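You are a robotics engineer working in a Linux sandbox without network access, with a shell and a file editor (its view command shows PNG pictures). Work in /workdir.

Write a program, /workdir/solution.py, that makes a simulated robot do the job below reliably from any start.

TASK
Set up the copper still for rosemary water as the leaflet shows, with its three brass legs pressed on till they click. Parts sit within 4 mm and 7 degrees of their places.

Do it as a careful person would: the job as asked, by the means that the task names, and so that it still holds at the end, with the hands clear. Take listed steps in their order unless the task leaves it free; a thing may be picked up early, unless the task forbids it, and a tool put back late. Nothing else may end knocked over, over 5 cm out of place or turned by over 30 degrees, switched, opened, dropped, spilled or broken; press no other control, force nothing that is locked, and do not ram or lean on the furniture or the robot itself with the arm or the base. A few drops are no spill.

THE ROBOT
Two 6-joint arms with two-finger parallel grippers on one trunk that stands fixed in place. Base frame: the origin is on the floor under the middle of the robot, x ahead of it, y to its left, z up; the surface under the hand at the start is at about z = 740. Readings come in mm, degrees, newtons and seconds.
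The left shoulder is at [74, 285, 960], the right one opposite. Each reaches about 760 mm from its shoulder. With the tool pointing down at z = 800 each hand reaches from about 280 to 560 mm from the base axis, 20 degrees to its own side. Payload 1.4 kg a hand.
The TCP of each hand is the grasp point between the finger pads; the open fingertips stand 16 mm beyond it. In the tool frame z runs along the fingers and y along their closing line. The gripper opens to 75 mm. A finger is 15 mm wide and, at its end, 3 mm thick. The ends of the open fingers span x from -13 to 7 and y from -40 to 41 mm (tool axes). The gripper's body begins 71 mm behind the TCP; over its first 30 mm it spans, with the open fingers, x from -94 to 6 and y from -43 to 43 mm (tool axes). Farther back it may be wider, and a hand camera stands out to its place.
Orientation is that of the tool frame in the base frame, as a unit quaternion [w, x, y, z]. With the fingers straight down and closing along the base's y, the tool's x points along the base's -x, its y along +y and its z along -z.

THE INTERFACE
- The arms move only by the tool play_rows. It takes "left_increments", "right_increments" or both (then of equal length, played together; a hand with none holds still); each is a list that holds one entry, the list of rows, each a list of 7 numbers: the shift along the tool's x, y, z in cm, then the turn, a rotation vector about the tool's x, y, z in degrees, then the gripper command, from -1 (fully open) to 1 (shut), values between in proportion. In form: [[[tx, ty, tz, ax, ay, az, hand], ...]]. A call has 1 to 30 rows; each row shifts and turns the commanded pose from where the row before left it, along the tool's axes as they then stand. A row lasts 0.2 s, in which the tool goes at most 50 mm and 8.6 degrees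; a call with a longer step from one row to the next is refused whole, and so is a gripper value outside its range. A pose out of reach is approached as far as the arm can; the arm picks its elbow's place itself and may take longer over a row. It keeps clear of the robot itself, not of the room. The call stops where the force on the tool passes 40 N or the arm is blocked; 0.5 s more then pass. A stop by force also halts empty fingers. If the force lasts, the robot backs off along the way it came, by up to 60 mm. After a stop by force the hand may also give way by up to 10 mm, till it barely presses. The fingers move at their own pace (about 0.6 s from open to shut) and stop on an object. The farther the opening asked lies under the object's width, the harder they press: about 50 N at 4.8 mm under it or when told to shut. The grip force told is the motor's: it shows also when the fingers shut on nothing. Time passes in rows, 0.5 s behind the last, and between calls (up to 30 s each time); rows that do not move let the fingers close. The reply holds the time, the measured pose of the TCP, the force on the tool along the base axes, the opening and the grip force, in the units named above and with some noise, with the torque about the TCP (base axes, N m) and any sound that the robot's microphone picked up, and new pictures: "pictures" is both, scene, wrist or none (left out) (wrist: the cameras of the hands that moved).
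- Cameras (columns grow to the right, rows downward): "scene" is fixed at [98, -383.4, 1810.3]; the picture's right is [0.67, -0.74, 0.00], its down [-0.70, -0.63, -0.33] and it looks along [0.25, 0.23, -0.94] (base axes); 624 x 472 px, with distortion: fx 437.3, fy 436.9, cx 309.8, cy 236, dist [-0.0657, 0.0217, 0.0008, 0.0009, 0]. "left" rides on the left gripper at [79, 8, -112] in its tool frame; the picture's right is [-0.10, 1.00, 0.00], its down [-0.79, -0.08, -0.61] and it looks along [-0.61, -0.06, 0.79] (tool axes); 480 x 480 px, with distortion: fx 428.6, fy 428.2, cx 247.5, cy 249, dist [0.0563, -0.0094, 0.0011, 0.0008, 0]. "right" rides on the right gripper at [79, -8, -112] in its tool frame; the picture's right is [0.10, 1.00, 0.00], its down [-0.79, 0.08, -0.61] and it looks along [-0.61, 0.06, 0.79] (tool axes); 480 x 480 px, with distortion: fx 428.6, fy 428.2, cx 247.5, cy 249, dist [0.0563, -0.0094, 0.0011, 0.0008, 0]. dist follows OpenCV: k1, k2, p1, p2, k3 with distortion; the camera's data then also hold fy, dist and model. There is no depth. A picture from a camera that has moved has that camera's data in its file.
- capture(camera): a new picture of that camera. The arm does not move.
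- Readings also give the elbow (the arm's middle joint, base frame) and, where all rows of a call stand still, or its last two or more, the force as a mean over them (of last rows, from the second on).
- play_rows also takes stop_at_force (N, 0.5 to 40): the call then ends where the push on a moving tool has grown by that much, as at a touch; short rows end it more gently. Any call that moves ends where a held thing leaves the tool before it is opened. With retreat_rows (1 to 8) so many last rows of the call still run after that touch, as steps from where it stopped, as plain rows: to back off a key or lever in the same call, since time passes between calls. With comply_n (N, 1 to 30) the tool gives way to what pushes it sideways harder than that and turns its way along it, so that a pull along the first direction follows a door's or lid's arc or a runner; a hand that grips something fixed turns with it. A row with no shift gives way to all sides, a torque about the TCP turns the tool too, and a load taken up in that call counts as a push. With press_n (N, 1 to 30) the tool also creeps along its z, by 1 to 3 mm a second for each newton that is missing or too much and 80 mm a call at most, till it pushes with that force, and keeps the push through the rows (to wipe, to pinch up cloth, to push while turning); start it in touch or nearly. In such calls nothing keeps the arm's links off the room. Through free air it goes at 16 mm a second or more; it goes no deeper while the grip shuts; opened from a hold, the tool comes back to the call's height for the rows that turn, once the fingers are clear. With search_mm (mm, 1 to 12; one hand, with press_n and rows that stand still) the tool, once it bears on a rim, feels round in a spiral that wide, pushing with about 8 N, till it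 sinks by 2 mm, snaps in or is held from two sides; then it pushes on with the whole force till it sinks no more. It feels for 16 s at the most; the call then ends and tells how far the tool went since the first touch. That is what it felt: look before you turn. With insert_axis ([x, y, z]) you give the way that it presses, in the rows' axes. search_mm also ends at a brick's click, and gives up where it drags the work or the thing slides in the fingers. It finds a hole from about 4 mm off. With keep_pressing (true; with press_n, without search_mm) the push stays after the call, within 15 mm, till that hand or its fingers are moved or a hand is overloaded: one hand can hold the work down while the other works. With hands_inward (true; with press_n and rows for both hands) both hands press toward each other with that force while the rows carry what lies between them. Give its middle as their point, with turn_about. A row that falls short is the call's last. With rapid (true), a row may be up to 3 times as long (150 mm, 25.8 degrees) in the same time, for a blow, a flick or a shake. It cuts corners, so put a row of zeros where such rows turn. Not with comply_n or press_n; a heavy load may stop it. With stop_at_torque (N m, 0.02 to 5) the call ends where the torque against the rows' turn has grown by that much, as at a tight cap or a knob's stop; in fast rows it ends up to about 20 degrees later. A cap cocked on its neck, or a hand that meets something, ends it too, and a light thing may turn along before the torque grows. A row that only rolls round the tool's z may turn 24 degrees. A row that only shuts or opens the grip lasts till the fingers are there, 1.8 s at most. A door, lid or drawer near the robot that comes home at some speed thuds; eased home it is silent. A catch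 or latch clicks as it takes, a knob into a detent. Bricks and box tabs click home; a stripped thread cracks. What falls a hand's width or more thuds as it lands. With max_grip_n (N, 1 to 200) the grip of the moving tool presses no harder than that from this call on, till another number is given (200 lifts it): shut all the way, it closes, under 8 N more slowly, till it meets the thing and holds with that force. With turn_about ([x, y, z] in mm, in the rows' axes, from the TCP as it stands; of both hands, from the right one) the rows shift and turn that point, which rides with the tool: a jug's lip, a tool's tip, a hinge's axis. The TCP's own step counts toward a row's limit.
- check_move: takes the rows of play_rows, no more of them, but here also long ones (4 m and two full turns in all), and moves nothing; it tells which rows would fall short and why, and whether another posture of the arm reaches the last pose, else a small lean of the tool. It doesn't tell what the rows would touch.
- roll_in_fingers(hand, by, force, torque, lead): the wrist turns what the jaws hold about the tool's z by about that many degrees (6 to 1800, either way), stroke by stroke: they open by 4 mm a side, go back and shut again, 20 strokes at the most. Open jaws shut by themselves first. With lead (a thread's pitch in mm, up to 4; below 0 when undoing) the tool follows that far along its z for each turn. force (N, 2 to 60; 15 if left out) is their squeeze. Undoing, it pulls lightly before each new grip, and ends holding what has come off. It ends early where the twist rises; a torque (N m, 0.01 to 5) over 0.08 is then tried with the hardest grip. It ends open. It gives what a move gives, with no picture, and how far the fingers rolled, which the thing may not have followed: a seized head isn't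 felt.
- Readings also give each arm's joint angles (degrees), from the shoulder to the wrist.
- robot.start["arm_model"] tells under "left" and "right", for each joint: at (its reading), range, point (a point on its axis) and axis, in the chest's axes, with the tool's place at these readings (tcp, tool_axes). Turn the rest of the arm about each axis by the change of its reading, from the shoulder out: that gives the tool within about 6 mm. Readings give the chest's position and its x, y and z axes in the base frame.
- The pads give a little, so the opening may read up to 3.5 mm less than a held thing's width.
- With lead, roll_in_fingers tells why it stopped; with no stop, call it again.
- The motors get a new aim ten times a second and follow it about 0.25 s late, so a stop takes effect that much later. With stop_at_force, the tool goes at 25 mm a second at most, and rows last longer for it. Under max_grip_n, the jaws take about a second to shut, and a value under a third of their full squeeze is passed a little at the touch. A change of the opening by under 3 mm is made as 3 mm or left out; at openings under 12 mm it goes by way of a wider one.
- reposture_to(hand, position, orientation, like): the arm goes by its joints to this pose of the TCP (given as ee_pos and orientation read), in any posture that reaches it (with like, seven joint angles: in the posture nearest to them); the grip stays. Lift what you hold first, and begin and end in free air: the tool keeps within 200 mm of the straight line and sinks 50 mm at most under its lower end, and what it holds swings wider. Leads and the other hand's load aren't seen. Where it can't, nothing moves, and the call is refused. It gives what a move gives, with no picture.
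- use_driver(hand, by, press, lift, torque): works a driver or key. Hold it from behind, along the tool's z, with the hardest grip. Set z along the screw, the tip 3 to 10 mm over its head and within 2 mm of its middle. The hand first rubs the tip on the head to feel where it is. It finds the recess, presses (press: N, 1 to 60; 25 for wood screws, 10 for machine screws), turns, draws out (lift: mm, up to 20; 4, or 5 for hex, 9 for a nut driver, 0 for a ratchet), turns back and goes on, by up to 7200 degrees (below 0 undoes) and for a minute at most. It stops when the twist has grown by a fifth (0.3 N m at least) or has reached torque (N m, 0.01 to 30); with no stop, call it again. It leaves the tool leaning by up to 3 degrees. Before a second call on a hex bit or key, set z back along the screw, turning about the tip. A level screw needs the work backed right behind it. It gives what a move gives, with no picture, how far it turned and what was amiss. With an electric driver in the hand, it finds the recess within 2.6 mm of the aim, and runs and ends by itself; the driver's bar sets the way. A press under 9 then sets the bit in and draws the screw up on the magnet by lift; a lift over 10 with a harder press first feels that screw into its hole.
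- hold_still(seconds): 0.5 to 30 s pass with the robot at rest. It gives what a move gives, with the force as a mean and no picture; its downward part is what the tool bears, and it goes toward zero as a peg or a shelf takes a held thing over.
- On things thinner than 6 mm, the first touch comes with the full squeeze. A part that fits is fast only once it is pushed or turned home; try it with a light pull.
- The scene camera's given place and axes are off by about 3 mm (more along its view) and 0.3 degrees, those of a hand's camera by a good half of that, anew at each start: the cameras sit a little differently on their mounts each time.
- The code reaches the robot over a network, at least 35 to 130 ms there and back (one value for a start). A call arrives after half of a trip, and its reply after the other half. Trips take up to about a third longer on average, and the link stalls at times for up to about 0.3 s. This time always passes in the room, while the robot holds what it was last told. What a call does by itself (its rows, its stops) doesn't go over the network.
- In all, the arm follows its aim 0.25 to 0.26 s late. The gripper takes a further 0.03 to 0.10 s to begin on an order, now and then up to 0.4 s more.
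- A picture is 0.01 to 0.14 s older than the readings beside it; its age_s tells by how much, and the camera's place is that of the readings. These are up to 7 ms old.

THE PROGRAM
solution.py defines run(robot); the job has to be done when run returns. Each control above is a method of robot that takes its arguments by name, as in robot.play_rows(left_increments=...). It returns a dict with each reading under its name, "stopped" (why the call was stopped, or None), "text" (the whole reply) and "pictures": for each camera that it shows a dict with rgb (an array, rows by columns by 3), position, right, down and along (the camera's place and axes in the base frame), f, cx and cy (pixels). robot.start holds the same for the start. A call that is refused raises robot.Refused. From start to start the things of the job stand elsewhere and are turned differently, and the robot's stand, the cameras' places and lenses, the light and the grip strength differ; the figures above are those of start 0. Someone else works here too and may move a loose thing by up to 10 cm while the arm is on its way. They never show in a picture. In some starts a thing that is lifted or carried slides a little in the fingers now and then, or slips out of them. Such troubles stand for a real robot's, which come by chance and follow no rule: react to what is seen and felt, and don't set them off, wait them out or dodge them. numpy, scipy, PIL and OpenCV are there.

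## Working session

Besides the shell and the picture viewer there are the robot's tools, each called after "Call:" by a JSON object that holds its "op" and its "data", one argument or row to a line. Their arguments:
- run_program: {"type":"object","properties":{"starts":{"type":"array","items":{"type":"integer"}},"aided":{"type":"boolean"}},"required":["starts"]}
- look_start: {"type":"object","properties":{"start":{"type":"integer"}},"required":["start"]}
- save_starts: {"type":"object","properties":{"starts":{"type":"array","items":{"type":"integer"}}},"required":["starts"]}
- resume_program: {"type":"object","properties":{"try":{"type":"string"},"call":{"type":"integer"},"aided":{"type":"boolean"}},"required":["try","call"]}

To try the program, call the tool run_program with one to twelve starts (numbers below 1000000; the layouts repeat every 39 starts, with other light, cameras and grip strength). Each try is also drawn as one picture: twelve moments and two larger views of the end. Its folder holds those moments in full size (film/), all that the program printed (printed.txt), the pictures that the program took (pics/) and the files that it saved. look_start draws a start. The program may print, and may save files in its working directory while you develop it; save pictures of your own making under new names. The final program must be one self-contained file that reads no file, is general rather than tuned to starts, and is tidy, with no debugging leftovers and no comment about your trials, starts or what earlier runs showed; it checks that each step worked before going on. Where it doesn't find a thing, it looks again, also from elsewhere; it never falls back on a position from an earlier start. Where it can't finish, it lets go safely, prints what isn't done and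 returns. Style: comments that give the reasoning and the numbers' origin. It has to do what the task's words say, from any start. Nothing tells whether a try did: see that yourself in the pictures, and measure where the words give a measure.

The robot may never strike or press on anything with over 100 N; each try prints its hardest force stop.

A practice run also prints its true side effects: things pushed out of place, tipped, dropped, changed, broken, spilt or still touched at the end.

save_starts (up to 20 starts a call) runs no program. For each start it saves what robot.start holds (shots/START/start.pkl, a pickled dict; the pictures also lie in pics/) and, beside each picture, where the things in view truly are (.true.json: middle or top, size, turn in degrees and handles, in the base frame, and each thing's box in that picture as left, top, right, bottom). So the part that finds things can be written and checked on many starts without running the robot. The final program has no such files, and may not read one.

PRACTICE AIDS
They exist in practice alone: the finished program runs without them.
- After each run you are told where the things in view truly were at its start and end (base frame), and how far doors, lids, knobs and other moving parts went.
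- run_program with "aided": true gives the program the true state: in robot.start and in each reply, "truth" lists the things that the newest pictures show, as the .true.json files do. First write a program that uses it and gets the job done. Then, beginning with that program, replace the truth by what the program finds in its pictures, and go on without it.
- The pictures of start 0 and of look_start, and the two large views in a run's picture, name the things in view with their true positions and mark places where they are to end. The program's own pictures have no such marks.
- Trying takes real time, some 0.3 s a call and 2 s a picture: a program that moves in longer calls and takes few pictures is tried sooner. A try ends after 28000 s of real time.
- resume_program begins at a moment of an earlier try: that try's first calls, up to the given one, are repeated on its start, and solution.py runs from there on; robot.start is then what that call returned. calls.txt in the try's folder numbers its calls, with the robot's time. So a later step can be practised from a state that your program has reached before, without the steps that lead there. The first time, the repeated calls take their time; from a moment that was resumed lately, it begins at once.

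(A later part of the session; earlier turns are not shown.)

```bash
cd /workdir && cat src/g_cell.py src/h_plan.py
```

```text
# ----------------------------------------------------------------------------------------------
# The cell: both arms and all things; looking at them and moving among them.
# ----------------------------------------------------------------------------------------------
class NoWay(Trouble):
    """A move could not be planned; nothing has moved."""


class Thing(Frame):
    def __init__(self, belief, kind, T, spread):
        super().__init__(belief, None, T, spread)
        self.kind, self.shape, self.fast = kind, kind.shape, False

    @property
    def middle(self):
        return apply(self.pose, self.shape.centre)


class Cell:
    MARGIN = 25         # mm kept free on the way: the arm strays by up to 10 mm, things are known to 5

    def __init__(self, robot):
        self.belief, self.things, self.board, self.plinth = Belief(), [], None, None
        self.arms = [Arm(robot, self.belief, side) for side in ("left", "right")]
        self.placed, self.keep_out = {}, []
        self.random = np.random.default_rng(0)

    def other(self, arm):
        return self.arms[arm is self.arms[0]]

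    def add(self, kind, T, spread):
        self.things.append(Thing(self.belief, kind, T, spread))
        return self.things[-1]

    def loose(self):
        return [thing for thing in self.things if thing.kind.grips and thing not in self.placed.values()]

    def scene(self, without=()):
        """(shape, pose) of the table and all that is on it, but for some things."""
        return [(t.shape, t.pose) for t in self.things if t not in without] + (
            [(TABLE_SHAPE, self.board.pose)] if self.board else [])

    def fixed(self, without=()):
        return self.scene(without) + [(STAND, np.eye(4)), (AROUND, self.board.pose) if self.board else (FAR_HALF, np.eye(4))]

    def in_view(self, arm, without=()):
        return self.scene(without) + [(STAND, np.eye(4))] + self.other(arm).body()

    def obstacles(self, arm):
        return self.fixed((arm.held,)) + self.other(arm).body() + self.keep_out

    # ---- seeing ----
    def sight(self, arm, picture, thing):
        to_camera, cov = inv(arm.camera.pose), self.belief.relation(thing, arm.camera)[1]
        riders = [other for other in self.placed.values() if other is not thing] * (thing is self.plinth)
        others = [(shape, to_camera @ T) for shape, T in self.in_view(arm, (thing, *riders))]
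        fit = functools.partial(Sighting, picture, thing.shape, to_camera @ thing.pose, cov, others,
                                [(rider.shape, inv(thing.pose) @ rider.pose) for rider in riders])
        best = fit()
        for _ in range(3):      # from far off a fit can catch on a part of the outline only
            if best.visible and best.quality < 0.62 and best.doubt > 2.5:
                best = max(best, fit(self.random.multivariate_normal(np.zeros(6), cov)), key=lambda s: s.quality)
        return best

    def accept(self, arm, thing, sighting):
        self.belief.learn(thing, arm.camera, sighting.pose, sighting.information)

    def look(self, arm, *things, picture=None):
        """Learn from a new picture. Tells for each thing that is in view whether it was found."""
        picture, found = picture or arm.picture(), {}
        for thing in things:
            sighting = self.sight(arm, picture, thing)
            if not sighting.visible:
                continue
            if (sighting.quality < 0.45 or sighting.surprise > 25) and thing in (self.plinth, *self.loose()):
                # It may have slipped or been pushed. Believe that if it fits better by more than chance.
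                before = self.belief.cov.copy()
                thing.doubt([6, 6, 0, 0, 0, 3] if thing.kind is PLINTH else [5, 5, 4, 7, 7, 7 * thing.kind.folds / 3],
                            pose(p=thing.shape.centre))
                moved = self.sight(arm, picture, thing)
                chance = len(sighting.outline) ** -0.5 if sighting.surprise < 25 else -0.02
                if moved.quality > max(sighting.quality + chance, 0.42):
                    sighting = moved
                else:
                    self.belief.cov = before
            if sighting.quality > 0.33 and sighting.surprise < 40:
                self.accept(arm, thing, sighting)
                found[thing] = True
            elif (sighting.quality < 0.23 or sighting.surprise >= 40) and len(sighting.outline) > 3 * Sighting.FEWEST and not thing.fast:
                found[thing] = False
        return found

    # ---- keeping clear ----
    def balls(self, arm, q, opening, load=False):
        T, points, axes = forward(q)
        hand = hand_balls(round(opening))
        if load and arm.held:
            skin = apply(arm.held.local, arm.held.shape.skin)
            hand = np.r_[hand, np.c_[skin, np.full(len(skin), 2)]]
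        links, radii = link_balls(points, axes)
        centres = np.concatenate([apply(T, hand[:, :3]), links], -2)
        return apply(arm.parent.pose, centres), np.r_[hand[:, 3], radii]

    def clearance(self, arm, q, scene, opening=None, load=False, reach=MARGIN):
        """The least gap (up to `reach`) between the arm and the scene, for each row of joint angles."""
        centres, radii = self.balls(arm, q, arm.width if opening is None else opening, load)
        gaps = np.full(len(q), float(reach))
        for group in (radii <= 12, (radii > 12) & (radii < 35), radii >= 35):
            free = distance_to(scene, centres[:, group], reach + radii[group].max()) - radii[group]
            gaps = np.minimum(gaps, free.min(1))
        # The hand's plate and camera against the arm's own links, which it comes near to by design.
        hand, links = (radii > 12) & (radii < 30), slice(-10, -2)
        own = norm(centres[:, hand, None] - centres[:, None, links]) - radii[hand, None] - radii[links]
        return np.minimum(gaps, 3 * own.min((1, 2)))

    def route(self, arm, goal):
        """Joint angles to pass on a clear way to `goal`, the shortest through a random road map."""
        if arm.slack(goal) < 0:
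            raise NoWay(f"the {arm.side} arm does not reach")
        scene, ends = self.obstacles(arm), np.array([arm.joints, goal])
        marks = np.array([[0, 0, 0], [80, 0, -110], [-44, 0, -240]])        # fingers, camera, wrist
        tight = self.clearance(arm, ends, scene, load=True) - 1.5
        end_marks = apply(arm.tool_at(ends), marks)

        def lowest(q):
            centres, radii = self.balls(arm, q, arm.width, load=True)
            return (centres[..., 2] - radii).min(1)

        def clear(q):
            # Close to either end the way may be as tight and as low as that end is.
            away = apply(arm.tool_at(q), marks)[:, None] - end_marks
            needed = np.minimum((tight + 0.2 * norm(away).max(-1)).min(1), margin - 1)
            floor = np.minimum((low + np.maximum(norm(away[..., 0, :2]) - 50, 0)).min(1), height)
            return (self.clearance(arm, q, scene, load=True) >= needed) & (lowest(q) >= floor)

        def length(a, b):
            return norm((a - b) * [7, 7, 5, 4, 3, 2])       # about mm for each degree

        tools, low = arm.tool_at(ends), lowest(ends) - 5
        exits = arm.solve(np.concatenate([shifted(tools @ on(0, 0, -back), up * Z)
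                                          for back, up in ((0, 50), (0, 110), (0, 170), (50, 0), (50, 60), (100, 60))]))
        exits = exits[arm.slack(exits) > 3]
        # A part may have been moved unseen, so ways that pass over the tallest one come first.
        for count, margin, height in ((0, self.MARGIN, 845), (60, self.MARGIN, 845), (60, self.MARGIN, 0),
                                      (80, 17, 0), (200, 11, 0)):
            share = self.random.choice([0, 0, 0.25, 0.5, 0.75, 1, 1], (count, 1))
            size = self.random.uniform(0.15, 1.3, (count, 1))
            change = size * self.random.normal([0, -28, 5, 0, 0, 0], [12, 14, 22, 16, 8, 10], (count, 6))
            change[:, 3] -= change[:, 1] + change[:, 2]         # the tool keeps about its pitch
            nodes = np.r_[exits, np.clip(ends[0] + share * (goal - ends[0]) + change, LOW + 8, HIGH - 8)]
            nodes = np.r_[ends, nodes[clear(nodes)]] if count else ends
            costs, checked = length(nodes[:, None], nodes) + 60, set()
            for _ in range(1 + 2 * count):
                before, way = dijkstra(costs, indices=0, return_predecessors=True)[1], [1]
                while way[0] > 0:
                    way.insert(0, before[way[0]])
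                if way[0] < 0:
                    break
                for a, b in set(zip(way, way[1:])) - checked:
                    between = np.linspace(nodes[a], nodes[b], 4 + int(length(nodes[a], nodes[b]) / 14))[1:-1]
                    if not clear(between).all():
                        costs[a, b] = costs[b, a] = 0
                        break
                    checked.add((a, b))
                else:
                    return nodes[way[1:]]
        raise NoWay(f"no clear way for the {arm.side} arm")

    def travel(self, arm, goal):
        for q in self.route(arm, goal):
            arm.swing_to(q, 32 if arm.held else 45)
        arm.restate(inverse(arm.aim))

    def widest(self, arm, q, grasp, without):
        """The opening for a grasp at these joint angles: wide, unless that gets near something."""
        openings = np.linspace(grasp.loose, grasp.gape, 3)
        gaps = [self.clearance(arm, q, self.fixed(without), opening, reach=5).min() for opening in openings]
        return openings[np.argmax(gaps + openings / 8)]

    def park(self, arm):
        """Folded back over its own side of the platform, out of the other arm's way."""
        goal = np.array([15.0 if arm.side == "left" else -15.0, -15, 95, 70, 90, 0])
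        if abs(arm.joints - goal).max() > 3:
            self.travel(arm, goal)

    def viewpoint(self, arm, target, distances, elevations, wish=lambda sight, q: 0, without=(), spins=(0,)):
        """Joint angles from which the camera sees `target` in the half that the fingers leave free.

        `wish` gives a cost for each direction from the target to the camera and its joint angles."""
        azimuth, elevation, distance, spin = grid(np.arange(0, 360, 12), elevations, distances, spins)
        sight = direction(azimuth, elevation)
        ray = arm.camera.local[:3, :3] @ arm.lens.rays(arm.lens.size * [0.5, 0.33])
        level = pose(about(Z, azimuth + 180) @ about(Y, elevation - 90) @ DOWN @ about(Z, spin) @ swing(ray, Z),
                     target + distance[:, None] * sight)
        q = arm.solve(level @ pose(p=-arm.camera.local[:3, 3]))
        cost = wish(sight, q) + distance / 100 + norm(q - arm.joints) / 200 + np.maximum(12 - arm.slack(q), 0) / 6
        around = [(shape, shifted(T, -target)) for shape, T in self.in_view(arm, without)]
        blocked = np.mean([trace(around, direction(azimuth + aside, elevation))[0] < distance for aside in (-6, 0, 6)], 0)
        order = [i for i in np.argsort(cost + 6 * blocked) if arm.slack(q[i]) > 5 and q[i, 2] > 28]
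        scene = self.obstacles(arm)
        for first in range(0, len(order), 40):
            some = order[first:first + 40]
            for i in np.array(some)[self.clearance(arm, q[some], scene, load=True) > self.MARGIN - 5]:
                yield q[i]

    def visit(self, arm, choices):
        """Go to the first of these joint angles that there is a way to."""
        for q in itertools.islice(choices, 4):
            with contextlib.suppress(NoWay):
                self.travel(arm, q)
                return True
        return False


# ----------------------------------------------------------------------------------------------
# Choosing hand and grasp. A grasp is a pose of the tool in the part's frame; each is tried at all
# TURNS about the part's axis, where the part is and where it is to go.
# ----------------------------------------------------------------------------------------------
TURNS = pose(about(Z, np.arange(0, 360, 15)))
STANDOFF = 45       # mm back along the fingers, from where a grasp begins and where it ends
PAD = np.array([(x, 0, z) for z in np.arange(-5, 15.1) for x in np.arange(-22, 6.1)
                if np.interp(-z, -FINGER[:, 0], FINGER[:, 1]) <= x])


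class Grasp:
    """The pads reach down to the foot of a zone and lie evenly about the part's axis (or its wall)."""

    def __init__(self, kind, zone, pitch, shallow):
        low, top, self.width, self.offset = zone
        self.gape = min(self.width + 16, Arm.OPEN)      # 8 mm off each side: several times the arm's error
        self.loose = min(self.width + 9, Arm.OPEN)      # where there is less room
        R = about(Y, -pitch) @ DOWN
        pad = PAD @ R.T
        bearing = pad[pad[:, 2] - pad[:, 2].min() <= top - low]
        self.tools = TURNS @ pose(R, (-bearing[:, 0].mean(), self.offset, low - pad[:, 2].min()))
        self.tools = shifted(self.tools, TURNS[:, :3, 0] * -shallow * np.sign(pitch))
        self.fits = np.ones(len(TURNS), bool)           # only the pads may touch the part
        for opening, back in ((self.width + 5, 0), (self.gape, 0), (self.gape, 15), (self.gape, 30)):
            balls = hand_balls(round(opening))
            gaps = distance_to([(kind.shape, np.eye(4))], apply(self.tools @ on(0, 0, -back), balls[:, :3]), 40)
            self.fits &= np.all(gaps - balls[:, 3] > np.where(balls[:, 3] < 12, 1, 4), 1)
        # From a little off upright the hand's camera sees the part and its seat best.
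        self.cost = min(abs(pitch - 15), 75) / 50 + 0.7 * (pitch < 0) + 0.7 * kind.grips.index(zone) + shallow / 5
        self.pitch, self.middle = pitch, (low + top) / 2


@functools.lru_cache(maxsize=None)
def grasps(kind):
    every = [Grasp(kind, zone, pitch, shallow) for zone in kind.grips
             for pitch in range(-130, 151, 10)
             for shallow in ((0, 5) if abs(pitch) >= 45 and kind.lies else (0,))]
    return [grasp for grasp in every if grasp.fits.any()]


class Planner(Cell):
    def effort(self, arm, tools, opening, rise, without):
        """A cost for each tool pose, also standing off and raised by `rise`; infinite where it cannot be."""
        q = arm.solve(np.stack([tools, tools @ on(0, 0, -STANDOFF), shifted(tools, rise * Z)]))
        slack = arm.slack(q).min(0)
        # Near a joint's end, with the elbow straight or with the wrist folded, small corrections fail.
        cost = (np.maximum(20 - slack, 0) / 10 + np.maximum(55 - q[..., 2].min(0), 0) / 15
                + (abs(q[0, :, 4] - 90) / 50) ** 2 + abs(q[0, :, 5]) / 150)
        cost[(slack < 5) | ~(q[..., 2].min(0) > 24)] = np.inf
        floor = self.scene([t for t in self.things if t is not self.board])
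        rest = [piece for piece in self.fixed((self.board, *without)) if piece[0] is not TABLE_SHAPE]
        # The robot keeps clear of its own stand by its readings, not by where the arm truly is.
        stand, read = [(STAND, arm.parent.pose @ inv(SHOULDER[arm.side]))], q - arm.joints + arm.motors
        for pieces, weight, keys in ((floor, 1.5, q[:1]), (rest, 6, q), (stand, 2, read[:1])):
            for key in keys:
                rows = np.flatnonzero(np.isfinite(cost))
                if len(rows):
                    gaps = self.clearance(arm, key[rows], pieces, opening, reach=15)
                    cost[rows] += np.where(gaps > 0.7, weight / len(keys) / np.maximum(gaps, 0.1), np.inf)
        return cost

    def efforts(self, arm, thing, T, rise):
        """The cost of each grasp at each turn, were the thing at T."""
        every = grasps(thing.kind)
        openings = np.array([grasp.loose for grasp in every])
        tools, cost = np.array([grasp.tools for grasp in every]), np.full((len(every), len(TURNS)), np.inf)
        for opening in set(openings):
            rows = np.array([grasp.fits for grasp in every]) & (openings == opening)[:, None]
            cost[rows] = self.effort(arm, T @ tools[rows], opening, rise, (thing,))
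        return cost + np.array([grasp.cost for grasp in every])[:, None] / 2

    def floor_at(self, point):
        for thing, top in ((self.plinth, BOARD_TOP + 20), (self.board, BOARD_TOP)):
            if np.all(abs(apply(inv(thing.pose), point)[:2]) < thing.shape.high[:2]):
                return top
        return TABLE_TOP

    def spots(self, thing):
        """Poses on free parts of the board where a thing can be put down, to be grasped anew."""
        kind = thing.kind
        points = apply(self.board.pose, np.stack(grid(np.arange(-120, 121, 20), np.arange(-360, 361, 20), [30]), 1))
        room = distance_to(self.scene((thing, self.board))[:-1], points, 90) - kind.shape.radius
        room = np.minimum(room, distance_to([(HOLDERS, self.board.pose)], points - 15 * Z, 90) - kind.shape.radius)
        turns = [np.eye(3)] * kind.stands + [about(Z, yaw) @ about(X, tilt) for tilt in kind.lies[:1]
                                             for yaw in range(0, 360, 45)]
        for _ in range(6):
            best = points[room.argmax()]
            if room.max() < 12:
                break
            room[norm(points - best) < 110] = 0
            for R in turns:
                yield pose(R, np.r_[(best - R @ kind.shape.centre)[:2], BOARD_TOP - kind.lowest(R)])

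    def plan(self, thing, seat, rise, shunned=()):
        """The first leg of the cheapest way to the seat: cost, arm, grasp, turn, and the pose to bring it to."""
        alike = len(TURNS) // thing.kind.folds if thing.kind.folds else 1
        every, places, tables = grasps(thing.kind), [thing.pose, seat], []
        for more in ((), self.spots(thing)):
            places += more
            for i in range(len(tables), len(places)):
                tables.append([self.efforts(arm, thing, places[i], rise if i == 1 else 30) for arm in self.arms])
                for arm, grasp in shunned if i == 0 else ():
                    near = [other.width == grasp.width and abs(other.pitch - grasp.pitch) < 15 for other in every]
                    tables[0][self.arms.index(arm)][near] += 1
            # By place, arm, grasp and class of turns: turns between which the part looks alike count as one.
            costs = np.array(tables).reshape(len(places), 2, len(tables[0][0]), -1, alike).min(3)
            legs = np.array([(start + costs).min((1, 2, 3)) for start in costs]) + 3
            totals, before = dijkstra(np.where(np.isfinite(legs), legs, 0), indices=0, return_predecessors=True)
            if totals[1] < 8:
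                break
        if before[1] < 0:
            raise NoWay(f"no hand can bring the {thing.kind.name} to its place")
        goal = 1
        while before[goal]:
            goal = before[goal]
        a, g, c = np.unravel_index((costs[0] + costs[goal]).argmin(), costs[0].shape)
        turn, end = (c + alike * tables[i][a][g, c::alike].argmin() for i in (0, goal))
        spot = None if goal == 1 else places[goal] @ TURNS[end] @ inv(TURNS[turn])
        return totals[1], self.arms[a], every[g], turn, spot
```

```bash
cd /workdir && cat src/d_pic.py src/e_belief.py
```

```text
# ----------------------------------------------------------------------------------------------
# Pictures
# ----------------------------------------------------------------------------------------------
# A colour is (light, tint, warmth): log brightness, log red/green less 0.4 of the warmth (the share
# that goes with a lamp's colour), log green/blue; all relative to the grey fingers, which removes
# exposure and cast. Material, mean and spread, as measured on the kit:
COLOURS = np.array([
    [MAT, 0.98, -0.110, 0.00, 0.25, 0.016, 0.035],
    [TABLE, 1.28, 0.016, 0.12, 0.25, 0.016, 0.04],
    [WOOD, 0.45, 0.172, 0.23, 0.30, 0.030, 0.07],
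    [COPPER, 0.55, 0.36, 0.57, 0.40, 0.07, 0.16],
    [COPPER, 1.30, 0.24, 0.28, 0.30, 0.07, 0.12],       # its glare
    [COPPER, -0.10, 1.00, 0.80, 0.40, 0.45, 0.35],      # its hollows
    [BRASS, 0.40, -0.20, 1.15, 0.35, 0.16, 0.33],
    [RED, 0.55, 0.92, 0.11, 0.35, 0.10, 0.08],
    [BLUE, 0.30, -0.05, -0.60, 0.45, 0.15, 0.28],
    [BLUE, 0.65, 0.03, -0.12, 0.30, 0.08, 0.16],        # its sides, which mirror the table
    [STEEL, 1.00, 0.008, 0.01, 0.35, 0.028, 0.07],
    [BLACK, -0.30, 0.005, -0.03, 0.45, 0.04, 0.07],
    [BLACK, -0.25, 0.10, 0.06, 0.30, 0.05, 0.08],       # beside copper
    [WHITE, 1.10, -0.005, -0.055, 0.45, 0.018, 0.045],
    [WHITE, 0.85, 0.010, 0.04, 0.35, 0.020, 0.05],      # its underside, lit by the table
    [WHITE, 0.95, -0.065, -0.01, 0.30, 0.025, 0.05],    # lit by the mat
    [HERB, 0.15, -0.41, 0.30, 0.30, 0.07, 0.08],
    [MIRROR, 0.78, -0.09, 0.01, 0.25, 0.025, 0.04],     # bright steel over the mat
    [MIRROR, 0.80, 0.00, 0.06, 0.30, 0.035, 0.05]])     # and elsewhere
SHADE = np.array([-0.9, 0, 0.11])       # in the hand's shadow there is only the room's warmer light


def colour_features(rgb):
    r, g, b = np.moveaxis(np.log(rgb + 4), -1, 0)      # the 4 keeps the grain of dark pixels small
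    return np.stack([np.log(rgb.mean(-1) + 4), r - g - 0.4 * (g - b), g - b], -1)


def colour_bin(colour):
    """Index into the table of likenesses; the bins are finest near grey, where materials crowd."""
    light = np.clip(colour[..., 0] * 6 + 12.5, 0, 31).astype(np.int32)
    hue = np.clip(np.arcsinh(colour[..., 1:] * np.float32([14, 10])) * 7 + 28.5, 0, 55).astype(np.int32)
    return (light * 56 + hue[..., 0]) * 56 + hue[..., 1]


@functools.lru_cache(maxsize=None)
def likeness_table():
    """For each material and colour bin how well they fit: 1 for the material that fits best."""
    hues = np.sinh((np.arange(56) - 28) / 7)
    colours = np.stack(grid((np.arange(32) - 12) / 6, hues / 14, hues / 10), -1)
    fits = np.zeros((OTHER, len(colours)))
    for material, *row in COLOURS:
        for shade, share in ((0, 1), (SHADE, 0.3 * (material != BLACK))):
            odds = np.sum(((colours - shade - row[:3]) / row[3:]) ** 2, -1)
            fits[int(material)] += share * (1 + odds / 5) ** -4 / np.sqrt(np.prod(row[3:]))
    return np.sqrt(np.concatenate([fits / fits.max(0), np.ones_like(fits[:1])])).astype(np.float32)


def sample(image, uv):
    flat = np.ascontiguousarray(uv.reshape(len(uv), -1, 2), np.float32)
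    out = cv2.remap(image, flat, None, cv2.INTER_LINEAR, borderMode=cv2.BORDER_REPLICATE)
    return out.reshape(uv.shape[:-1] + image.shape[2:])


class Lens:
    def __init__(self, data):
        self.focal = np.array([data["f"], data.get("fy", data["f"])], float)
        self.middle = np.array([data["cx"], data["cy"]], float) - 0.5
        self.dist = np.array(data.get("dist", np.zeros(5)), float)
        self.size = np.array(np.shape(data["rgb"])[1::-1])

    def project(self, points):
        """Pixels of points in the camera's frame (OpenCV's lens model)."""
        x, y = np.moveaxis(points[..., :2] / np.maximum(points[..., 2:], 1), -1, 0)
        k1, k2, p1, p2, k3 = self.dist
        rr = np.minimum(x * x + y * y, 2)
        gain = 1 + rr * (k1 + rr * (k2 + rr * k3))
        return np.stack([x * gain + 2 * p1 * x * y + p2 * (rr + 2 * x * x),
                         y * gain + 2 * p2 * x * y + p1 * (rr + 2 * y * y)], -1) * self.focal + self.middle

    def rays(self, uv):
        flat = (uv - self.middle) / self.focal
        points = np.concatenate([flat, np.ones_like(flat[..., :1])], -1)
        for _ in range(2):
            points[..., :2] += (uv - self.project(points)) / self.focal
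        return unit(points)


class Picture(Lens):
    def __init__(self, data, mount, opening):
        super().__init__(data)
        hand = np.zeros(self.size[::-1], np.uint8)
        for hull in hand_shape(opening).hulls[:-2]:
            corners = self.project(apply(inv(mount), hull.corners))
            cv2.fillConvexPoly(hand, cv2.convexHull(corners.round().astype(np.int32)), 1)
        outside = cv2.distanceTransform(1 - hand, cv2.DIST_L2, 3)
        self.free = outside > 4 + np.arange(self.size[1])[:, None] ** 2 / 25000     # nearer is less sure
        self.rgb = cv2.GaussianBlur(np.asarray(data["rgb"], np.float32), (0, 0), 0.8)
        grey = np.median(self.rgb[cv2.erode(hand, np.ones((25, 25))) > 0][::7], 0)
        colour = colour_features(cv2.GaussianBlur(self.rgb, (0, 0), 0.6)) - colour_features(grey)
        self.bin = colour_bin(colour - self._lighting(colour))

    def _lighting(self, colour):
        """The light changes over the table, and is not the fingers'. Mat, table and plinth show how."""
        off = colour[5::10, 5::10, None] - COLOURS[:3, 1:4]
        light, blur = np.zeros(3), functools.partial(cv2.GaussianBlur, ksize=(0, 0), sigmaX=8, borderType=0)
        for spread in ([0.6, 0.035, 0.12], [0.5, 0.025, 0.08], [0.4, 0.02, 0.06]):
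            weight = self.free[5::10, 5::10, None] / (1 + np.sum(((off - light[..., None, :]) / spread) ** 2, -1)) ** 2
            light = blur(np.sum(off * weight[..., None], 2)) / (blur(weight.sum(2)) + 0.003)[..., None]
        return cv2.resize(light.astype(np.float32), self.free.shape[::-1])

    def clear(self, uv):
        inside = np.all((uv > 3) & (uv < self.size - 4), -1)
        u, v = np.moveaxis(np.where(inside[..., None], uv + 0.5, 0).astype(int), -1, 0)
        return inside & self.free[v, u]

    def likeness(self, material, uv):
        """The fit of the colour at uv (n, ..., 2) to each row's material (n)."""
        u, v = np.moveaxis(np.clip(uv + 0.5, 0, self.size - 1).astype(int), -1, 0)
        return likeness_table()[material.reshape((-1,) + (1,) * (u.ndim - 1)), self.bin[v, u]]


class Outline:
    """The visible edges of a shape at pose T in the camera, with the materials on both sides."""

    def __init__(self, picture, shape, T, others, most=600):
        points, tangents, active = shape.edges(-T[:3, 3] @ T[:3, :3])
        source = np.flatnonzero(active & (shape.trust > 0))
        at = apply(T, points[source])
        uv = picture.project(at)
        keep = np.flatnonzero((at[:, 2] > 30) & picture.clear(uv))
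        # Samples closer than 3 px along an edge would only repeat each other.
        stride = max(1.0, 3 * norm(apply(T, shape.centre)) / picture.focal[0] / shape.SPACING * (not shape.hulls),
                     len(keep) / most)
        keep = keep[np.arange(0, len(keep) - 0.5, stride).astype(int)]
        source, at, uv = source[keep], at[keep], uv[keep]
        along = picture.project(at + 0.2 * tangents[source] @ T[:3, :3].T) - uv
        normal = unit(along)[:, ::-1] * [1, -1]
        rays = picture.rays(np.concatenate([uv - 1.5 * normal, uv + 1.5 * normal]))
        distance, material, index = (a.reshape(2, -1) for a in trace([(shape, T)] + others, rays))
        pixel = norm(at) / picture.focal[0]
        # An edge shows if the shape is there on one side, and the sight gets that far on one side.
        seen = np.any(index == 0, 0) & (distance.max(0) > norm(at) - 0.7 - 3 * pixel)
        seen &= ~np.any((index != 0) & (distance < norm(at) - 4), 0) & (norm(along) > 0.05 / pixel)
        seen &= shape.hit(-T[:3, 3] @ T[:3, :3], unit(at) @ T[:3, :3])[0] > norm(at) - 4
        # A faint edge (one material) right beside a plain one (two materials) would snap to that.
        strong = (material[0] != material[1]) & ~((material.max(0) == MIRROR) & (material.min(0) <= TABLE))
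        if np.any(seen & strong):
            seen &= strong | (cKDTree(uv[seen & strong]).query(uv)[0] > 3.5)
        self.source, self.uv, self.normal = source[seen], uv[seen], normal[seen]
        self.local, self.material, self.own = points[self.source], material[:, seen], index[:, seen] == 0
        self.weight = np.where(strong[seen], 1, 0.35) * shape.trust[self.source]

    def __len__(self):
        return len(self.uv)

    def response(self, picture, uv, rows=slice(None)):
        """Contrast across the edges if they lay at uv (n, ..., 2), and a merit from 0 to 1.

        The merit grows with the contrast (half at a twentieth of the brightness) and with the fit
        of the colours on both sides; what lies behind the shape is less certain and counts less."""
        shape = (-1,) + (1,) * (uv.ndim - 2)
        normal = self.normal[rows].reshape(shape + (2,))
        before, after = sample(picture.rgb, uv - 0.8 * normal), sample(picture.rgb, uv + 0.8 * normal)
        contrast = norm(after - before)
        merit = picture.clear(uv) / (1 + ((0.0144 * (before + after).sum(-1) + 2.5) / (contrast + 1e-3)) ** 2)
        for k, sign in enumerate((-1, 1)):
            floor = np.where(self.own[k, rows], 0.12, 0.35).reshape(shape)
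            merit = merit * (floor + (1 - floor) * picture.likeness(self.material[k, rows], uv + sign * 2 * normal))
        return contrast, merit

    def candidates(self, picture, reach):
        """Along each normal, the offsets (px) of the peaks of contrast and their merits."""
        s = np.arange(-reach, reach + 0.1, 0.7)
        contrast, merit = self.response(picture, self.uv[:, None] + s[:, None] * self.normal[:, None])
        a, b, c = contrast[:, :-2], contrast[:, 1:-1], contrast[:, 2:]
        offset = s[1:-1] + 0.7 * np.clip(0.5 * (c - a) / np.maximum(2 * b - a - c, 1e-6), -0.5, 0.5)
        merit = ((b > a) & (b >= c)) * merit[:, 1:-1]
        order = np.argsort(-merit, 1)[:, :5]
        return np.take_along_axis(offset, order, 1), np.take_along_axis(merit, order, 1)

    def jacobian(self, picture, T):
        """Pixels along each normal for a step of the pose."""
        at = apply(T, self.local)
        flat = self.normal * picture.focal / at[:, 2:]
        shift = np.c_[flat, -np.sum(flat * at[:, :2], 1) / at[:, 2]] @ T[:3, :3]
        return np.c_[shift, np.cross(self.local, shift) * RAD]


class Sighting:
    """The pose of a shape whose edges fit a picture best, given a guess and its covariance.

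    others, as (shape, pose), may hide it, and so may riders, whose poses count from its own.
    quality is the share of the edges that were found (0 to 1), information tells how sharply they
    fix the pose, and step leads from the guess to it."""
    FEWEST = 14

    def __init__(self, picture, shape, guess, cov, others, riders=(), start=np.zeros(6)):
        def around():
            return others + [(rider, self.pose @ T) for rider, T in riders]

        self.guess, self.pose, self.step, self.quality = guess, stepped(guess, start), start, 0.0
        self.outline = Outline(picture, shape, self.pose, around())
        if not self.visible:
            return
        J, rest = self.outline.jacobian(picture, self.pose), cov
        if np.percentile(np.sum(J @ cov * J, 1), 90) > 2.5 ** 2:
            rest = self._slide(picture, cov)
        self.doubt = np.sqrt(np.percentile(np.sum(J @ rest * J, 1), 90))
        # From wide to narrow, each edge is drawn to the peaks near it in proportion to their merits.
        rounds = ((31.5, (16, 12, 9)), (18.9, (9, 7, 5)), (10.5, (5, 3.5, 2.5)), (6.3, (2.5, 1.8, 1.2)),
                  (3.5, (1.1, 0.8, 0.7)))
        prior = np.linalg.inv(cov)
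        for reach, widths in rounds[np.sum(self.doubt < np.array([8, 4.5, 2])):]:
            if self.step is not start:
                self.outline = Outline(picture, shape, self.pose, around())
            if not self.visible:
                return
            offset, merit = self.outline.candidates(picture, reach)
            # The 7th unknown: blur and glare make a silhouette look up to half a pixel fat or thin.
            J = np.c_[self.outline.jacobian(picture, self.pose), -np.diff(1.0 * self.outline.own, axis=0).T]
            x, before, P = np.zeros(7), np.r_[self.step, 0], block_diag(prior, 0.3 ** -2)
            for width in np.repeat(widths, 3):
                share = merit * np.exp(-0.5 * ((offset - (J @ x)[:, None]) / width) ** 2)
                share /= share.sum(1, keepdims=True) + 0.1
                weight = self.outline.weight / width ** 2 / 2
                H = J.T @ ((weight * share.sum(1))[:, None] * J)
                x = np.linalg.solve(H + P, J.T @ (weight * np.sum(share * offset, 1)) - P @ before)
            self.step = self.step + x[:6]
            self.pose = stepped(guess, self.step)
        self.found = share.sum(1)
        self.edge = np.average(self.found, weights=self.outline.weight)
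        self.fill = self._fill(picture, shape, around())
        self.quality = self.edge * self.fill
        # Hundreds of edges would claim hundredths of a mm; the models and the light allow only this.
        H = H[:6, :6] - np.outer(H[6, :6], H[6, :6]) / (H[6, 6] + P[6, 6])
        sight, A = -self.pose[:3, 3] @ self.pose[:3, :3] - shape.centre, adjoint(pose(p=shape.centre))
        floor = block_diag(0.1 ** 2 * np.eye(3) + 0.002 ** 2 * np.outer(sight, sight),
                           (8 / shape.radius) ** 2 * np.eye(3))
        damping = np.linalg.inv(np.eye(6) + H @ A @ floor @ A.T)
        self.information = damping @ H
        self.step = np.linalg.solve(self.information + prior, damping @ (H + prior) @ self.step)
        self.pose, self.surprise = stepped(guess, self.step), self.step @ prior @ self.step

    @property
    def visible(self):
        return len(self.outline) >= self.FEWEST

    def _fill(self, picture, shape, others):
        """How well the colours within the outline fit."""
        uv = self.outline.uv
        uv = np.stack(grid(*np.linspace(uv.min(0), uv.max(0), 18).T), 1)
        _, material, index = trace([(shape, self.pose)] + others, picture.rays(uv))
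        inside = (index == 0) & picture.clear(uv)
        return (picture.likeness(material[inside], uv[inside]).sum() + 1) / (inside.sum() + 1.5)

    def _slide(self, picture, cov):
        """Shift the whole outline over the part of the picture where it may be. Gives the doubt that is left."""
        middle = self.outline.local.mean(0)
        nudged = apply(stepped(self.pose, np.eye(6) * 0.01), middle[None])[:, 0]
        G = (picture.project(nudged) - picture.project(apply(self.pose, middle))).T / 0.01
        C = G @ cov @ G.T + np.eye(2)
        spread = np.sqrt(np.diag(C))
        shifts = np.stack(grid(*[np.arange(-3.5 * s, 3.5 * s, max(1.2, np.sqrt(spread.prod()) / 9)) for s in spread]), 1)
        odds = np.sum(shifts @ np.linalg.inv(C) * shifts, 1)
        shifts, odds = shifts[odds < 12], odds[odds < 12]
        rows = slice(None, None, 1 + len(self.outline) // 100)
        merit = self.outline.response(picture, self.outline.uv[rows, None] + shifts, rows)[1]
        best = np.argmax(self.outline.weight[rows] @ merit * (1 - 0.01 * odds))
        self.step = self.step + cov @ G.T @ np.linalg.solve(C, shifts[best])
        self.pose = stepped(self.guess, self.step)
        return cov - cov @ G.T @ np.linalg.solve(C, G @ cov)


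# ----------------------------------------------------------------------------------------------
# What is known: one Kalman filter over the errors of both arms, their cameras and all things.
# The readings are off by degrees, but by a few fixed causes, which sightings of the plinth reveal.
# ----------------------------------------------------------------------------------------------
class Belief:
    def __init__(self):
        self.cov, self.members = np.zeros((0, 0)), []

    def add(self, member, spread):
        self.members.append(member)
        self.cov = block_diag(self.cov, np.diag(np.square(spread)))
        return np.arange(len(self.cov) - len(spread), len(self.cov))

    def relation(self, seen, viewer, offset=np.eye(4)):
        """The matrix from all errors to the step of `seen` against `viewer`, and its covariance."""
        G = adjoint(inv(seen.pose @ offset)) @ (seen.jacobian() - viewer.jacobian())
        return G, G @ self.cov @ G.T + 1e-6 * np.eye(6)

    def learn(self, seen, viewer, found, information):
        """Take in that `seen` is now thought to be at `found` in the viewer's frame."""
        G, S = self.relation(seen, viewer)
        PG = self.cov @ G.T
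        for _ in range(3):      # repeated, since a first correction of degrees is not quite linear
            errors = PG @ np.linalg.solve(S, gap(inv(viewer.pose) @ seen.pose, found))
            for member in self.members:
                member.absorb(errors[member.slots])
        self.cov -= PG @ np.linalg.solve(np.eye(6) + information @ S, information) @ PG.T
        self.cov = (self.cov + self.cov.T) / 2


class Frame:
    """An uncertain pose that rides on a parent frame, or stands in the room (parent None)."""

    def __init__(self, belief, parent, local, spread):
        self.belief, self.parent, self.local = belief, parent, local
        self.slots = belief.add(self, spread)

    @property
    def pose(self):
        return self.local if self.parent is None else self.parent.pose @ self.local

    def jacobian(self):
        """The step of the room's frame that moves this one as each error does."""
        J = np.zeros((6, len(self.belief.cov))) if self.parent is None else self.parent.jacobian()
        J[:, self.slots] += adjoint(self.pose)
        return J

    def absorb(self, step):
        self.local = stepped(self.local, step)

    def doubt(self, spread, at=np.eye(4)):
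        """It may have moved by about this step, counted in the frame `at` that rides on it."""
        A = adjoint(at) * spread
        self.belief.cov[np.ix_(self.slots, self.slots)] += A @ A.T

    def reset(self, parent, local, spread, at=np.eye(4)):
        self.parent, self.local = parent, local
        self.belief.cov[self.slots], self.belief.cov[:, self.slots] = 0, 0
        self.doubt(spread, at)

    def expect(self, T, spread):
        """Take in that it must lie within about this step of T."""
        information = np.diag(np.square(spread, dtype=float) ** -1)
        prior = np.linalg.inv(self.belief.relation(self, self.parent)[1])
        step = np.linalg.solve(information + prior, information @ gap(self.pose, T))
        self.belief.learn(self, self.parent, stepped(self.local, step), information)

    def attach(self, parent):
        """From now on ride on `parent`, staying where it is."""
        F = np.eye(len(self.belief.cov))
        F[self.slots] = self.belief.relation(self, parent)[0]
        self.belief.cov = F @ self.belief.cov @ F.T
        self.parent, self.local = parent, inv(parent.pose) @ self.pose
```

```bash
cd /workdir && cat src/f_arm.py; cat exp/srch.py exp/st.py exp/lg.sh exp/sum.py exp/sub.py
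```

```text
# ----------------------------------------------------------------------------------------------
# One arm: where it truly is, and how to get it somewhere in spite of its soft, sticky joints.
# ----------------------------------------------------------------------------------------------
class Trouble(Exception):
    """Something did not go as planned; the step looks again, also at `things`, and tries anew."""
    things = ()


class Arm(Frame):
    """The frame is the tool's true pose. "Joints" are true angles, "motors" are as they are read."""
    # A joint's true angle is its reading plus five terms; their usual sizes and spreads:
    ERRORS = np.array([[0, 0, 0, 0, 0, 0],                      # a fixed offset
                       [0, 0.05, 0.1, 0.4, 0.7, 0.5],           # sag for each N m of weight
                       [0.17, 0.03, 0, 0.02, 0.06, 0.04],       # play, trailing the last motion
                       [0, 0, 0, 0, 0, 0],                      # play, leaning with the weight
                       [0, 0, 0, 0, 0, 0]])                     # the rest, which drifts as it moves
    SPREADS = np.array([[0.6, 1, 1, 3, 2, 2.5], [0.001, 0.06, 0.1, 0.4, 0.6, 0.6], [0.07, 0.04, 0.04, 0.05, 0.07, 0.07],
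                        [0.001, 0.001, 0.001, 0.1, 0.1, 0.1], [0.05, 0.04, 0.04, 0.08, 0.08, 0.08]])
    DRAG = np.array([0.25, 0.8, 0.6, 0.55, 0.55, 0.45])         # degrees that a sliding joint trails its aim
    # How much the middle and the width of each dead band change from one posture to another.
    LAG_DRIFT = np.array([[0.03, 0.15, 0.15, 0.15, 0.07, 0.04], [0.03, 0.08, 0.08, 0.06, 0.04, 0.03]]).T
    SPRINGS = np.array([80, 80, 80, 10, 10, 10])                # N m a radian by which a joint is off its aim
    OPEN = 75

    def __init__(self, robot, belief, side):
        self.robot, self.side, self.opening = robot, side, self.OPEN
        self.held, self.grasp, self.clicks = None, None, 0
        super().__init__(belief, Frame(belief, None, SHOULDER[side], [4, 4, 4, 0.4, 1.2, 0.1]), None,
                         self.SPREADS.ravel())
        # The hand is off by degrees and yet only by millimetres: with each degree at joint 4 the
        # whole arm lies 4.7 mm farther ahead.
        tie = np.eye(len(belief.cov))
        tie[self.parent.slots[0], self.slots[3]] = 4.7
        belief.cov = tie @ belief.cov @ tie.T
        self.errors, self.play, self.motors = self.ERRORS.copy(), np.zeros(6), None
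        self.lag, self.lag_cov = np.c_[np.zeros(6), self.DRAG], np.tile(np.diag([0.2, 0.2]) ** 2, (6, 1, 1))
        self.read(robot.start)
        data = robot.start["pictures"].get(side) or robot.capture(camera=side)["pictures"][side]
        axes = Rotation.from_matrix(np.array([data["right"], data["down"], data["along"]]).T).as_matrix()
        mount = inv(SHOULDER[side] @ forward(self.motors)[0]) @ pose(axes, data["position"])
        self.camera, self.lens = Frame(belief, self, mount, [1.5, 1.5, 1.5, 0.2, 0.2, 0.2]), Lens(data)
        self.restate(self.motors)

    def terms(self, q, play):
        torque, ones = gravity_torques(q), np.ones_like(q)
        return np.stack([ones, torque, -play * ones, np.tanh(torque / 0.05), ones], -2)

    def absorb(self, step):
        self.errors += step.reshape(5, 6)
        self.joints = self.motors + np.sum(self.now * self.errors, 0)
        self.local = forward(self.joints)[0]

    def jacobian(self):
        J = self.parent.jacobian()
        J[:, self.slots] += np.tile(adjoint(self.parent.pose) @ twists(self.joints), 5) * self.now.ravel()
        return J

    def read(self, reply):
        """Joint angles and tool pose are both rounded; together they give the motors more finely."""
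        self.reply, get = reply, lambda name: np.array(reply[f"{self.side}_{name}"], float)
        q = np.delete(get("joint angles"), 2)
        q = q * [-1, 1, 1, 1, -1, -1] + [0, 0, 0, 0, 180, 0] if self.side == "left" else q
        T = inv(SHOULDER[self.side]) @ pose(Rotation.from_quat(np.roll(get("orientation"), -1)).as_matrix(),
                                            get("ee_pos"))
        J = adjoint(inv(T)) @ twists(q)
        q = q + np.linalg.solve(J.T @ J + 2 * np.eye(6), J.T @ gap(forward(q)[0], T))
        moved = q - (q if self.motors is None else self.motors)
        self.motors, self.width, self.force = q, float(get("gripper_width")), get("force")
        self.clicks += any(sound in str(reply.get("heard")) for sound in ("snap", "click"))
        self.play = np.clip(self.play + moved / np.maximum(self.errors[2], 0.05), -1, 1)
        self.now = self.terms(q, self.play)
        kept, drift = np.exp(-norm(moved) / 25), self.slots[24:]
        self.belief.cov[drift] *= kept
        self.belief.cov[:, drift] *= kept
        self.belief.cov[drift, drift] += (1 - kept ** 2) * self.SPREADS[4] ** 2
        self.absorb(np.r_[np.zeros(24), (kept - 1) * self.errors[4]])

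    def solve(self, T):
        return inverse(inv(self.parent.pose) @ T)

    def tool_at(self, q):
        return self.parent.pose @ forward(q)[0]

    def slack(self, q):
        """Degrees left to the nearest joint's end."""
        q = q - (self.joints - self.motors)
        return np.nan_to_num(np.minimum(q - LOW, HIGH - q).min(-1), nan=-99)

    def restate(self, motors):
        """Tell the robot its aim outright. Rows are only steps from the aim, which is unknown at first
        and after a stop, and creeps away from the sum of the rows over long moves."""
        self.aim = forward(motors)[0]
        T = SHOULDER[self.side] @ self.aim
        with contextlib.suppress(self.robot.Refused):
            self.read(self.robot.reposture_to(
                hand=self.side, position=T[:3, 3].tolist(), like=list(self.reply[f"{self.side}_joint angles"]),
                orientation=np.roll(Rotation.from_matrix(T[:3, :3]).as_quat(), 1).tolist()))

    def send(self, aims, **options):
        """Play a row for each aim of the motors (more, where a step would be too long)."""
        steps = []
        for T in forward(np.clip(aims, LOW + 0.3, HIGH - 0.3))[0]:
            whole = gap(self.aim, T)
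            parts = int(max(norm(whole[:3]) / 48, norm(whole[3:]) / 8.3)) + 1
            between = stepped(self.aim, whole * np.linspace(0, 1, parts + 1)[:, None])
            steps.extend(gap(between[:-1], between[1:]))
            self.aim = T
        rows = np.c_[np.array(steps) * [0.1, 0.1, 0.1, 1, 1, 1], np.full(len(steps), 1 - 2 * self.opening / self.OPEN)]
        for first in range(0, len(rows), 30):
            self.read(self.robot.play_rows(**{f"{self.side}_increments": [rows[first:first + 30].tolist()]}, **options))
            if why := self.reply["stopped"] or "out of reach" in self.reply["text"] and "out of reach":
                self.restate(self.motors)
                raise Trouble(f"the {self.side} arm stopped: {why}")

    def follow(self, path, free=True, **options):
        """Lead the joints along a path, a row for each entry.

        Each aim lies ahead of its joint by the lag that friction needs; a joint that is to stay gets
        an aim in the middle of its dead band. Moves through free air teach the lag."""
        steps = np.diff(path, axis=0, prepend=self.joints[None])
        moving, start = abs(steps).sum(0) > 0.06, self.motors
        sense = np.sign(steps + 1e-3 * steps.sum(0)) * moving
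        aims = path - np.sum(self.terms(path, sense) * self.errors, -2)
        aims = np.where(moving, aims, start) + self.lag[:, 0] + sense * self.lag[:, 1]
        self.send(aims, **options)
        # A joint that slid, whether meant to or not, is now at that side of its dead band; but after
        # a brisk last step it may have overshot.
        moved = self.motors - start
        sense = np.where(moving, sense[-1], np.sign(moved))
        h, slid = np.c_[np.ones(6), sense], (sense * moved > np.where(moving, 0.25, 0.12)) & free
        self.lag_cov += self.LAG_DRIFT[:, None] ** 2 * np.eye(2) * min(1, 0.05 + norm(moved) / 30)
        k = (self.lag_cov @ h[..., None])[..., 0]
        gain = k / (np.sum(k * h, 1) + 0.15 ** 2 + (0.25 * steps[-1]) ** 2)[:, None] * slid[:, None]
        self.lag += gain * np.clip(aims[-1] - self.motors - np.sum(h * self.lag, 1), -0.7, 0.7)[:, None]
        self.lag[:, 1] = np.clip(self.lag[:, 1], 0.5 * self.DRAG, 2 * self.DRAG)
        self.lag_cov -= gain[:, :, None] * k[:, None, :]

    def swing_to(self, q, speed):
        """Straight in joint space at up to `speed` mm a row, easing in and out."""
        T = forward(np.linspace(self.joints, q, 9))[0]
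        steps = norm(gap(T[:-1], T[1:]).reshape(8, 2, 3)).max(0) * 8
        rows = max(1.5 * steps[0] / speed, steps[1] / 5, min(abs(q - self.joints).max() / 2, 24))
        t = np.linspace(0, 1, 5 + int(rows))[1:, None]
        self.follow(self.joints + (q - self.joints) * (0.1 * t + 0.9 * t * t * (3 - 2 * t)))

    def line(self, T, speed):
        whole = gap(self.pose, T)
        shares = np.linspace(0, 1, 3 + int(max(norm(whole[:3]) / speed, norm(whole[3:]) / 4)))[1:, None]
        path = self.solve(stepped(self.pose, whole * shares))
        if self.slack(path).min() < 0:
            raise Trouble(f"the {self.side} arm does not reach")
        return path

    def glide(self, T, speed=6, free=True):
        """Take the tool straight to T."""
        self.follow(self.line(T, speed), free)

    # ---- setting a held part down to half a millimetre ----
    # Straight down, only joints 2 to 4 turn. The others are set beforehand and then stay stuck.
    def fit(self, q, T, free):
        """Joints that bring the held part to T by turning only the `free` ones, and by how much they miss."""
        kind, q = self.held.kind, q.copy()
        # A degree of tilt harms a fit like 0.4 mm; a turn counts by how far it shifts pins and holes.
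        weights = np.array([1, 1, 1, 0.4, 0.4, 0.8 * RAD * kind.shape.radius * (kind.folds > 1)])
        for _ in range(3):
            now = self.tool_at(q) @ self.held.local
            J = (adjoint(inv(now) @ self.parent.pose) @ twists(q))[:, free] * weights[:, None]
            miss = gap(now, T) * weights
            change = np.linalg.solve(J.T @ J + 0.005 * np.eye(len(free)), J.T @ miss)
            q[free] += change
        return q, norm(miss - J @ change)

    def plumb(self, T, free, speed=3, learn=True):
        whole = T[:3, 3] - self.held.pose[:3, 3]
        path = [self.joints]
        for share in np.linspace(1, 0, 3 + int(norm(whole) / speed))[1:]:
            path.append(self.fit(path[-1], shifted(T, -share * whole[2] * Z - share ** 3 * whole * [1, 1, 0]), free)[0])
        self.follow(np.array(path[1:]), learn)

    def trim(self, T):
        """Set joints 1, 5 and 6 for bringing the part to T.

        A joint breaks loose with a jerk, so it cannot make a small step: it takes a run-up instead.
        Where it stops is partly chance, so as few joints as will do are turned, until it is right."""
        scatter = {0: 0.5, 4: 0.35, 5: 0.1}        # mm at the part
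        sets = [list(some) for count in (1, 2, 3) for some in itertools.combinations(scatter, count)]
        lead = np.zeros(6)
        for attempt in range(7):
            if self.fit(self.joints, T, UPRIGHT)[1] < 0.4 + 0.05 * attempt:
                return
            fits = [self.fit(self.joints, T, some + UPRIGHT) for some in sets]
            costs = [norm([miss, *(scatter[j] for j in some)]) + 0.04 * norm(q - self.joints)
                     for some, (q, miss) in zip(sets, fits)]
            some, q = sets[np.argmin(costs)], fits[np.argmin(costs)][0]
            goal, run_up = self.joints.copy(), np.zeros(6)
            goal[some], run_up[some] = q[some] + lead[some], np.array([0.9, 0, 0, 0, 1.5, 2.5])[some]
            if np.any((goal - self.joints)[some] < run_up[some]):
                self.follow(np.linspace(self.joints, goal - run_up, 4)[1:])
            start = np.where(run_up > 0, np.minimum(self.joints, goal - 0.3), self.joints)
            self.follow(np.linspace(start, np.where(run_up > 0, goal, start), 5)[1:])
            lead[some] += 0.6 * (q - self.joints)[some]

    def push(self, force):
        """Press with the held part and let up again, in one call: an arm that ends a call this far
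        from its aim is taken for blocked. Each joint's aim leads by as much as its spring needs for
        its share of the force, so that the push is straight; a lower aim for the tool would push askew."""
        lever = adjoint(pose(p=-self.held.pose[:3, 3]) @ self.parent.pose) @ twists(self.joints)
        shares = np.r_[np.linspace(0.15, 1, 9), np.linspace(1, 0, 5)]
        torques = shares[:, None] * (force @ lever[:3]) / RAD / 1000
        self.send(self.motors + torques / self.SPRINGS / RAD + self.lag[:, 0] + np.tanh(torques / 0.1) * self.lag[:, 1])

    def load(self, thing, grasp=None):
        """A new weight in the hand shifts the lags, which have to be learnt again."""
        self.held, self.grasp, self.clicks = thing, grasp, 0
        self.lag_cov[UPRIGHT] += np.diag([0.4, 0.1]) ** 2

    def grip(self, opening, force=200):
        """A stop halts the fingers, so they are told again; the width that is read shows how it went."""
        self.opening = opening
        for _ in range(2):
            with contextlib.suppress(Trouble):
                return self.send(inverse(self.aim)[None].repeat(2, 0), max_grip_n=force)

    def picture(self):
        """A row that stands still lets the arm settle, and gives the readings with the picture."""
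        self.send(inverse(self.aim)[None], pictures="wrist")
        return Picture(self.reply["pictures"][self.side], self.camera.local, round(self.width))

    def body(self, q=None):
        """The arm as (shape, pose) pairs, for the other one to keep clear of and not to look through."""
        tool, points, axes = forward(self.joints if q is None else q)
        ways = [*np.diff(points[1:5], axis=0), -axes[4]]
        return [(hand_shape(round(self.width)), self.parent.pose @ tool)] + [
            (link, self.parent.pose @ pose(swing(Z, way), point)) for link, way, point in zip(LINKS, ways, points[1:])]


UPRIGHT = [1, 2, 3]     # the joints that move in the arm's upright plane
LINKS = [Shape(rod(-r * Z, (length + r) * Z, r, OTHER)) for length, r in ((264, 48), (252, 50), (74, 42), (58, 38))]
exec(open('/workdir/exp/dev.py').read())
"srch.py RUN FROM TO kind [n]: search in the pictures of these calls, among the things known at the last of them"
L=load(sys.argv[1]);K=KINDS[sys.argv[4]]
S=[s for s in L['snaps'] if int(sys.argv[2])<=s['n']<=int(sys.argv[3])]
known=S[-1]['things']
sc=[(KINDS[k].shape,T) for k,T in known if k!=K.name or k in('leg','seal')]+[(sh,T) for k,T in known if k=='board' for sh in(TABLE_SHAPE,AROUND)]+[(STAND,np.eye(4))]
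def floor_at(p):
    for k,top in(('plinth',768),('board',748)):
        if np.all(abs(apply(inv(dict(known)[k]),p)[:2])<KINDS[k].shape.high[:2]): return top
    return 740
V=[View(picture(s),s['cam'],sc) for s in S]
G=sorted(((g,s['n'],v,T) for s,v in zip(S,V) for g,T in v.guesses(K,floor_at)),key=lambda a:-a[0])
print(len(V),len(G),[s['n'] for s in S])
for g,n,v,T in G[:int(sys.argv[5]) if len(sys.argv)>5 else 12]:
    q,U=agree([v],K,T);print(n,'%.2f'%g,apply(T,K.shape.centre).round(),'%.0f'%angle(T[:3,2],Z),'-> %.2f'%q,apply(U,K.shape.centre).round(),'%.0f'%angle(U[:3,2],Z))
F=sorted(search(V,K,floor_at),key=lambda a:-a[0]);print([(round(float(q),2),apply(T,K.shape.centre).round().tolist(),round(angle(T[:3,2],Z))) for q,T in F[:6]])
import pickle,sys,json,glob,time,os
def state(run,n):
    global C
    class R: Refused=Exception
    Wrap.me=R();Wrap.me.n=n;Wrap.me.last={}
    C=CELL[0]=Un(open('/workdir/runs/%s/state_%d.pkl'%(run,n),'rb')).load();return C
for f in sorted(glob.glob('/workdir/src/*.py')): exec(compile(open(f).read(),f,'exec'))
exec(open('/workdir/exp/hook.py').read().replace("open('log.txt','w')","open('/dev/null','w')"))
#!/bin/bash
# run from to [regex to keep] 
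awk -F'[][ ]' -v a=$2 -v b=$3 '$2>=a && $2<=b' /workdir/runs/$1/log.txt | grep -E "${4:-.}" | sed -E 's/^\[([0-9]+) [0-9]+\]/\1/; s/ +/ /g; s/\[ /[/g; s/ \]/]/g' | cut -c1-${5:-170}
"sum.py RUN : attempts per step, for each start of a run"
import sys,glob,re
for d in sorted(glob.glob('/workdir/runs/%s_start*'%sys.argv[1]),key=lambda d:int(d.split('start')[1])):
    out=[];cur=None
    for l in open(d+'/log.txt'):
        m=re.match(r'\[(\d+) (\d+)\] (\w+) (.*)',l)
        if not m: continue
        n,tag,rest=int(m[1]),m[3],m[4]
        if tag=='SURVEY': out.append(['survey%d'%n,''])
        if tag=='plan':
            w=re.match(r'(.*?) ([\d.]+) (left|right) (-?\d+) (\d+) (\d+) (\w+)',rest)
            out.append([w[1].split()[-1][:4] if 'leg' not in w[1] else w[1].replace(' ',''),'(%s%s%s)'%(w[3][0],w[4],'>' if w[7]=='True' else '')])
        if tag=='seen': out[-1][1]+='s'
        if tag=='TROUBLE': out[-1][1]+='!'
    print(d.split('_')[-1],' '.join(a+b for a,b in out))
def _path(f): return '/workdir/'+f if '/' in f else '/workdir/src/%s.py'%f
def sub(f,a,b):
    f=_path(f);s=open(f).read();assert s.count(a)==1,(f,a,s.count(a));open(f,'w').write(s.replace(a,b))
def between(f,a,b,new):
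    f=_path(f);s=open(f).read();assert s.count(a)==1,(f,a,s.count(a));i=s.index(a);j=s.index(b,i) if b else len(s);open(f,'w').write(s[:i]+new+s[j:])
```

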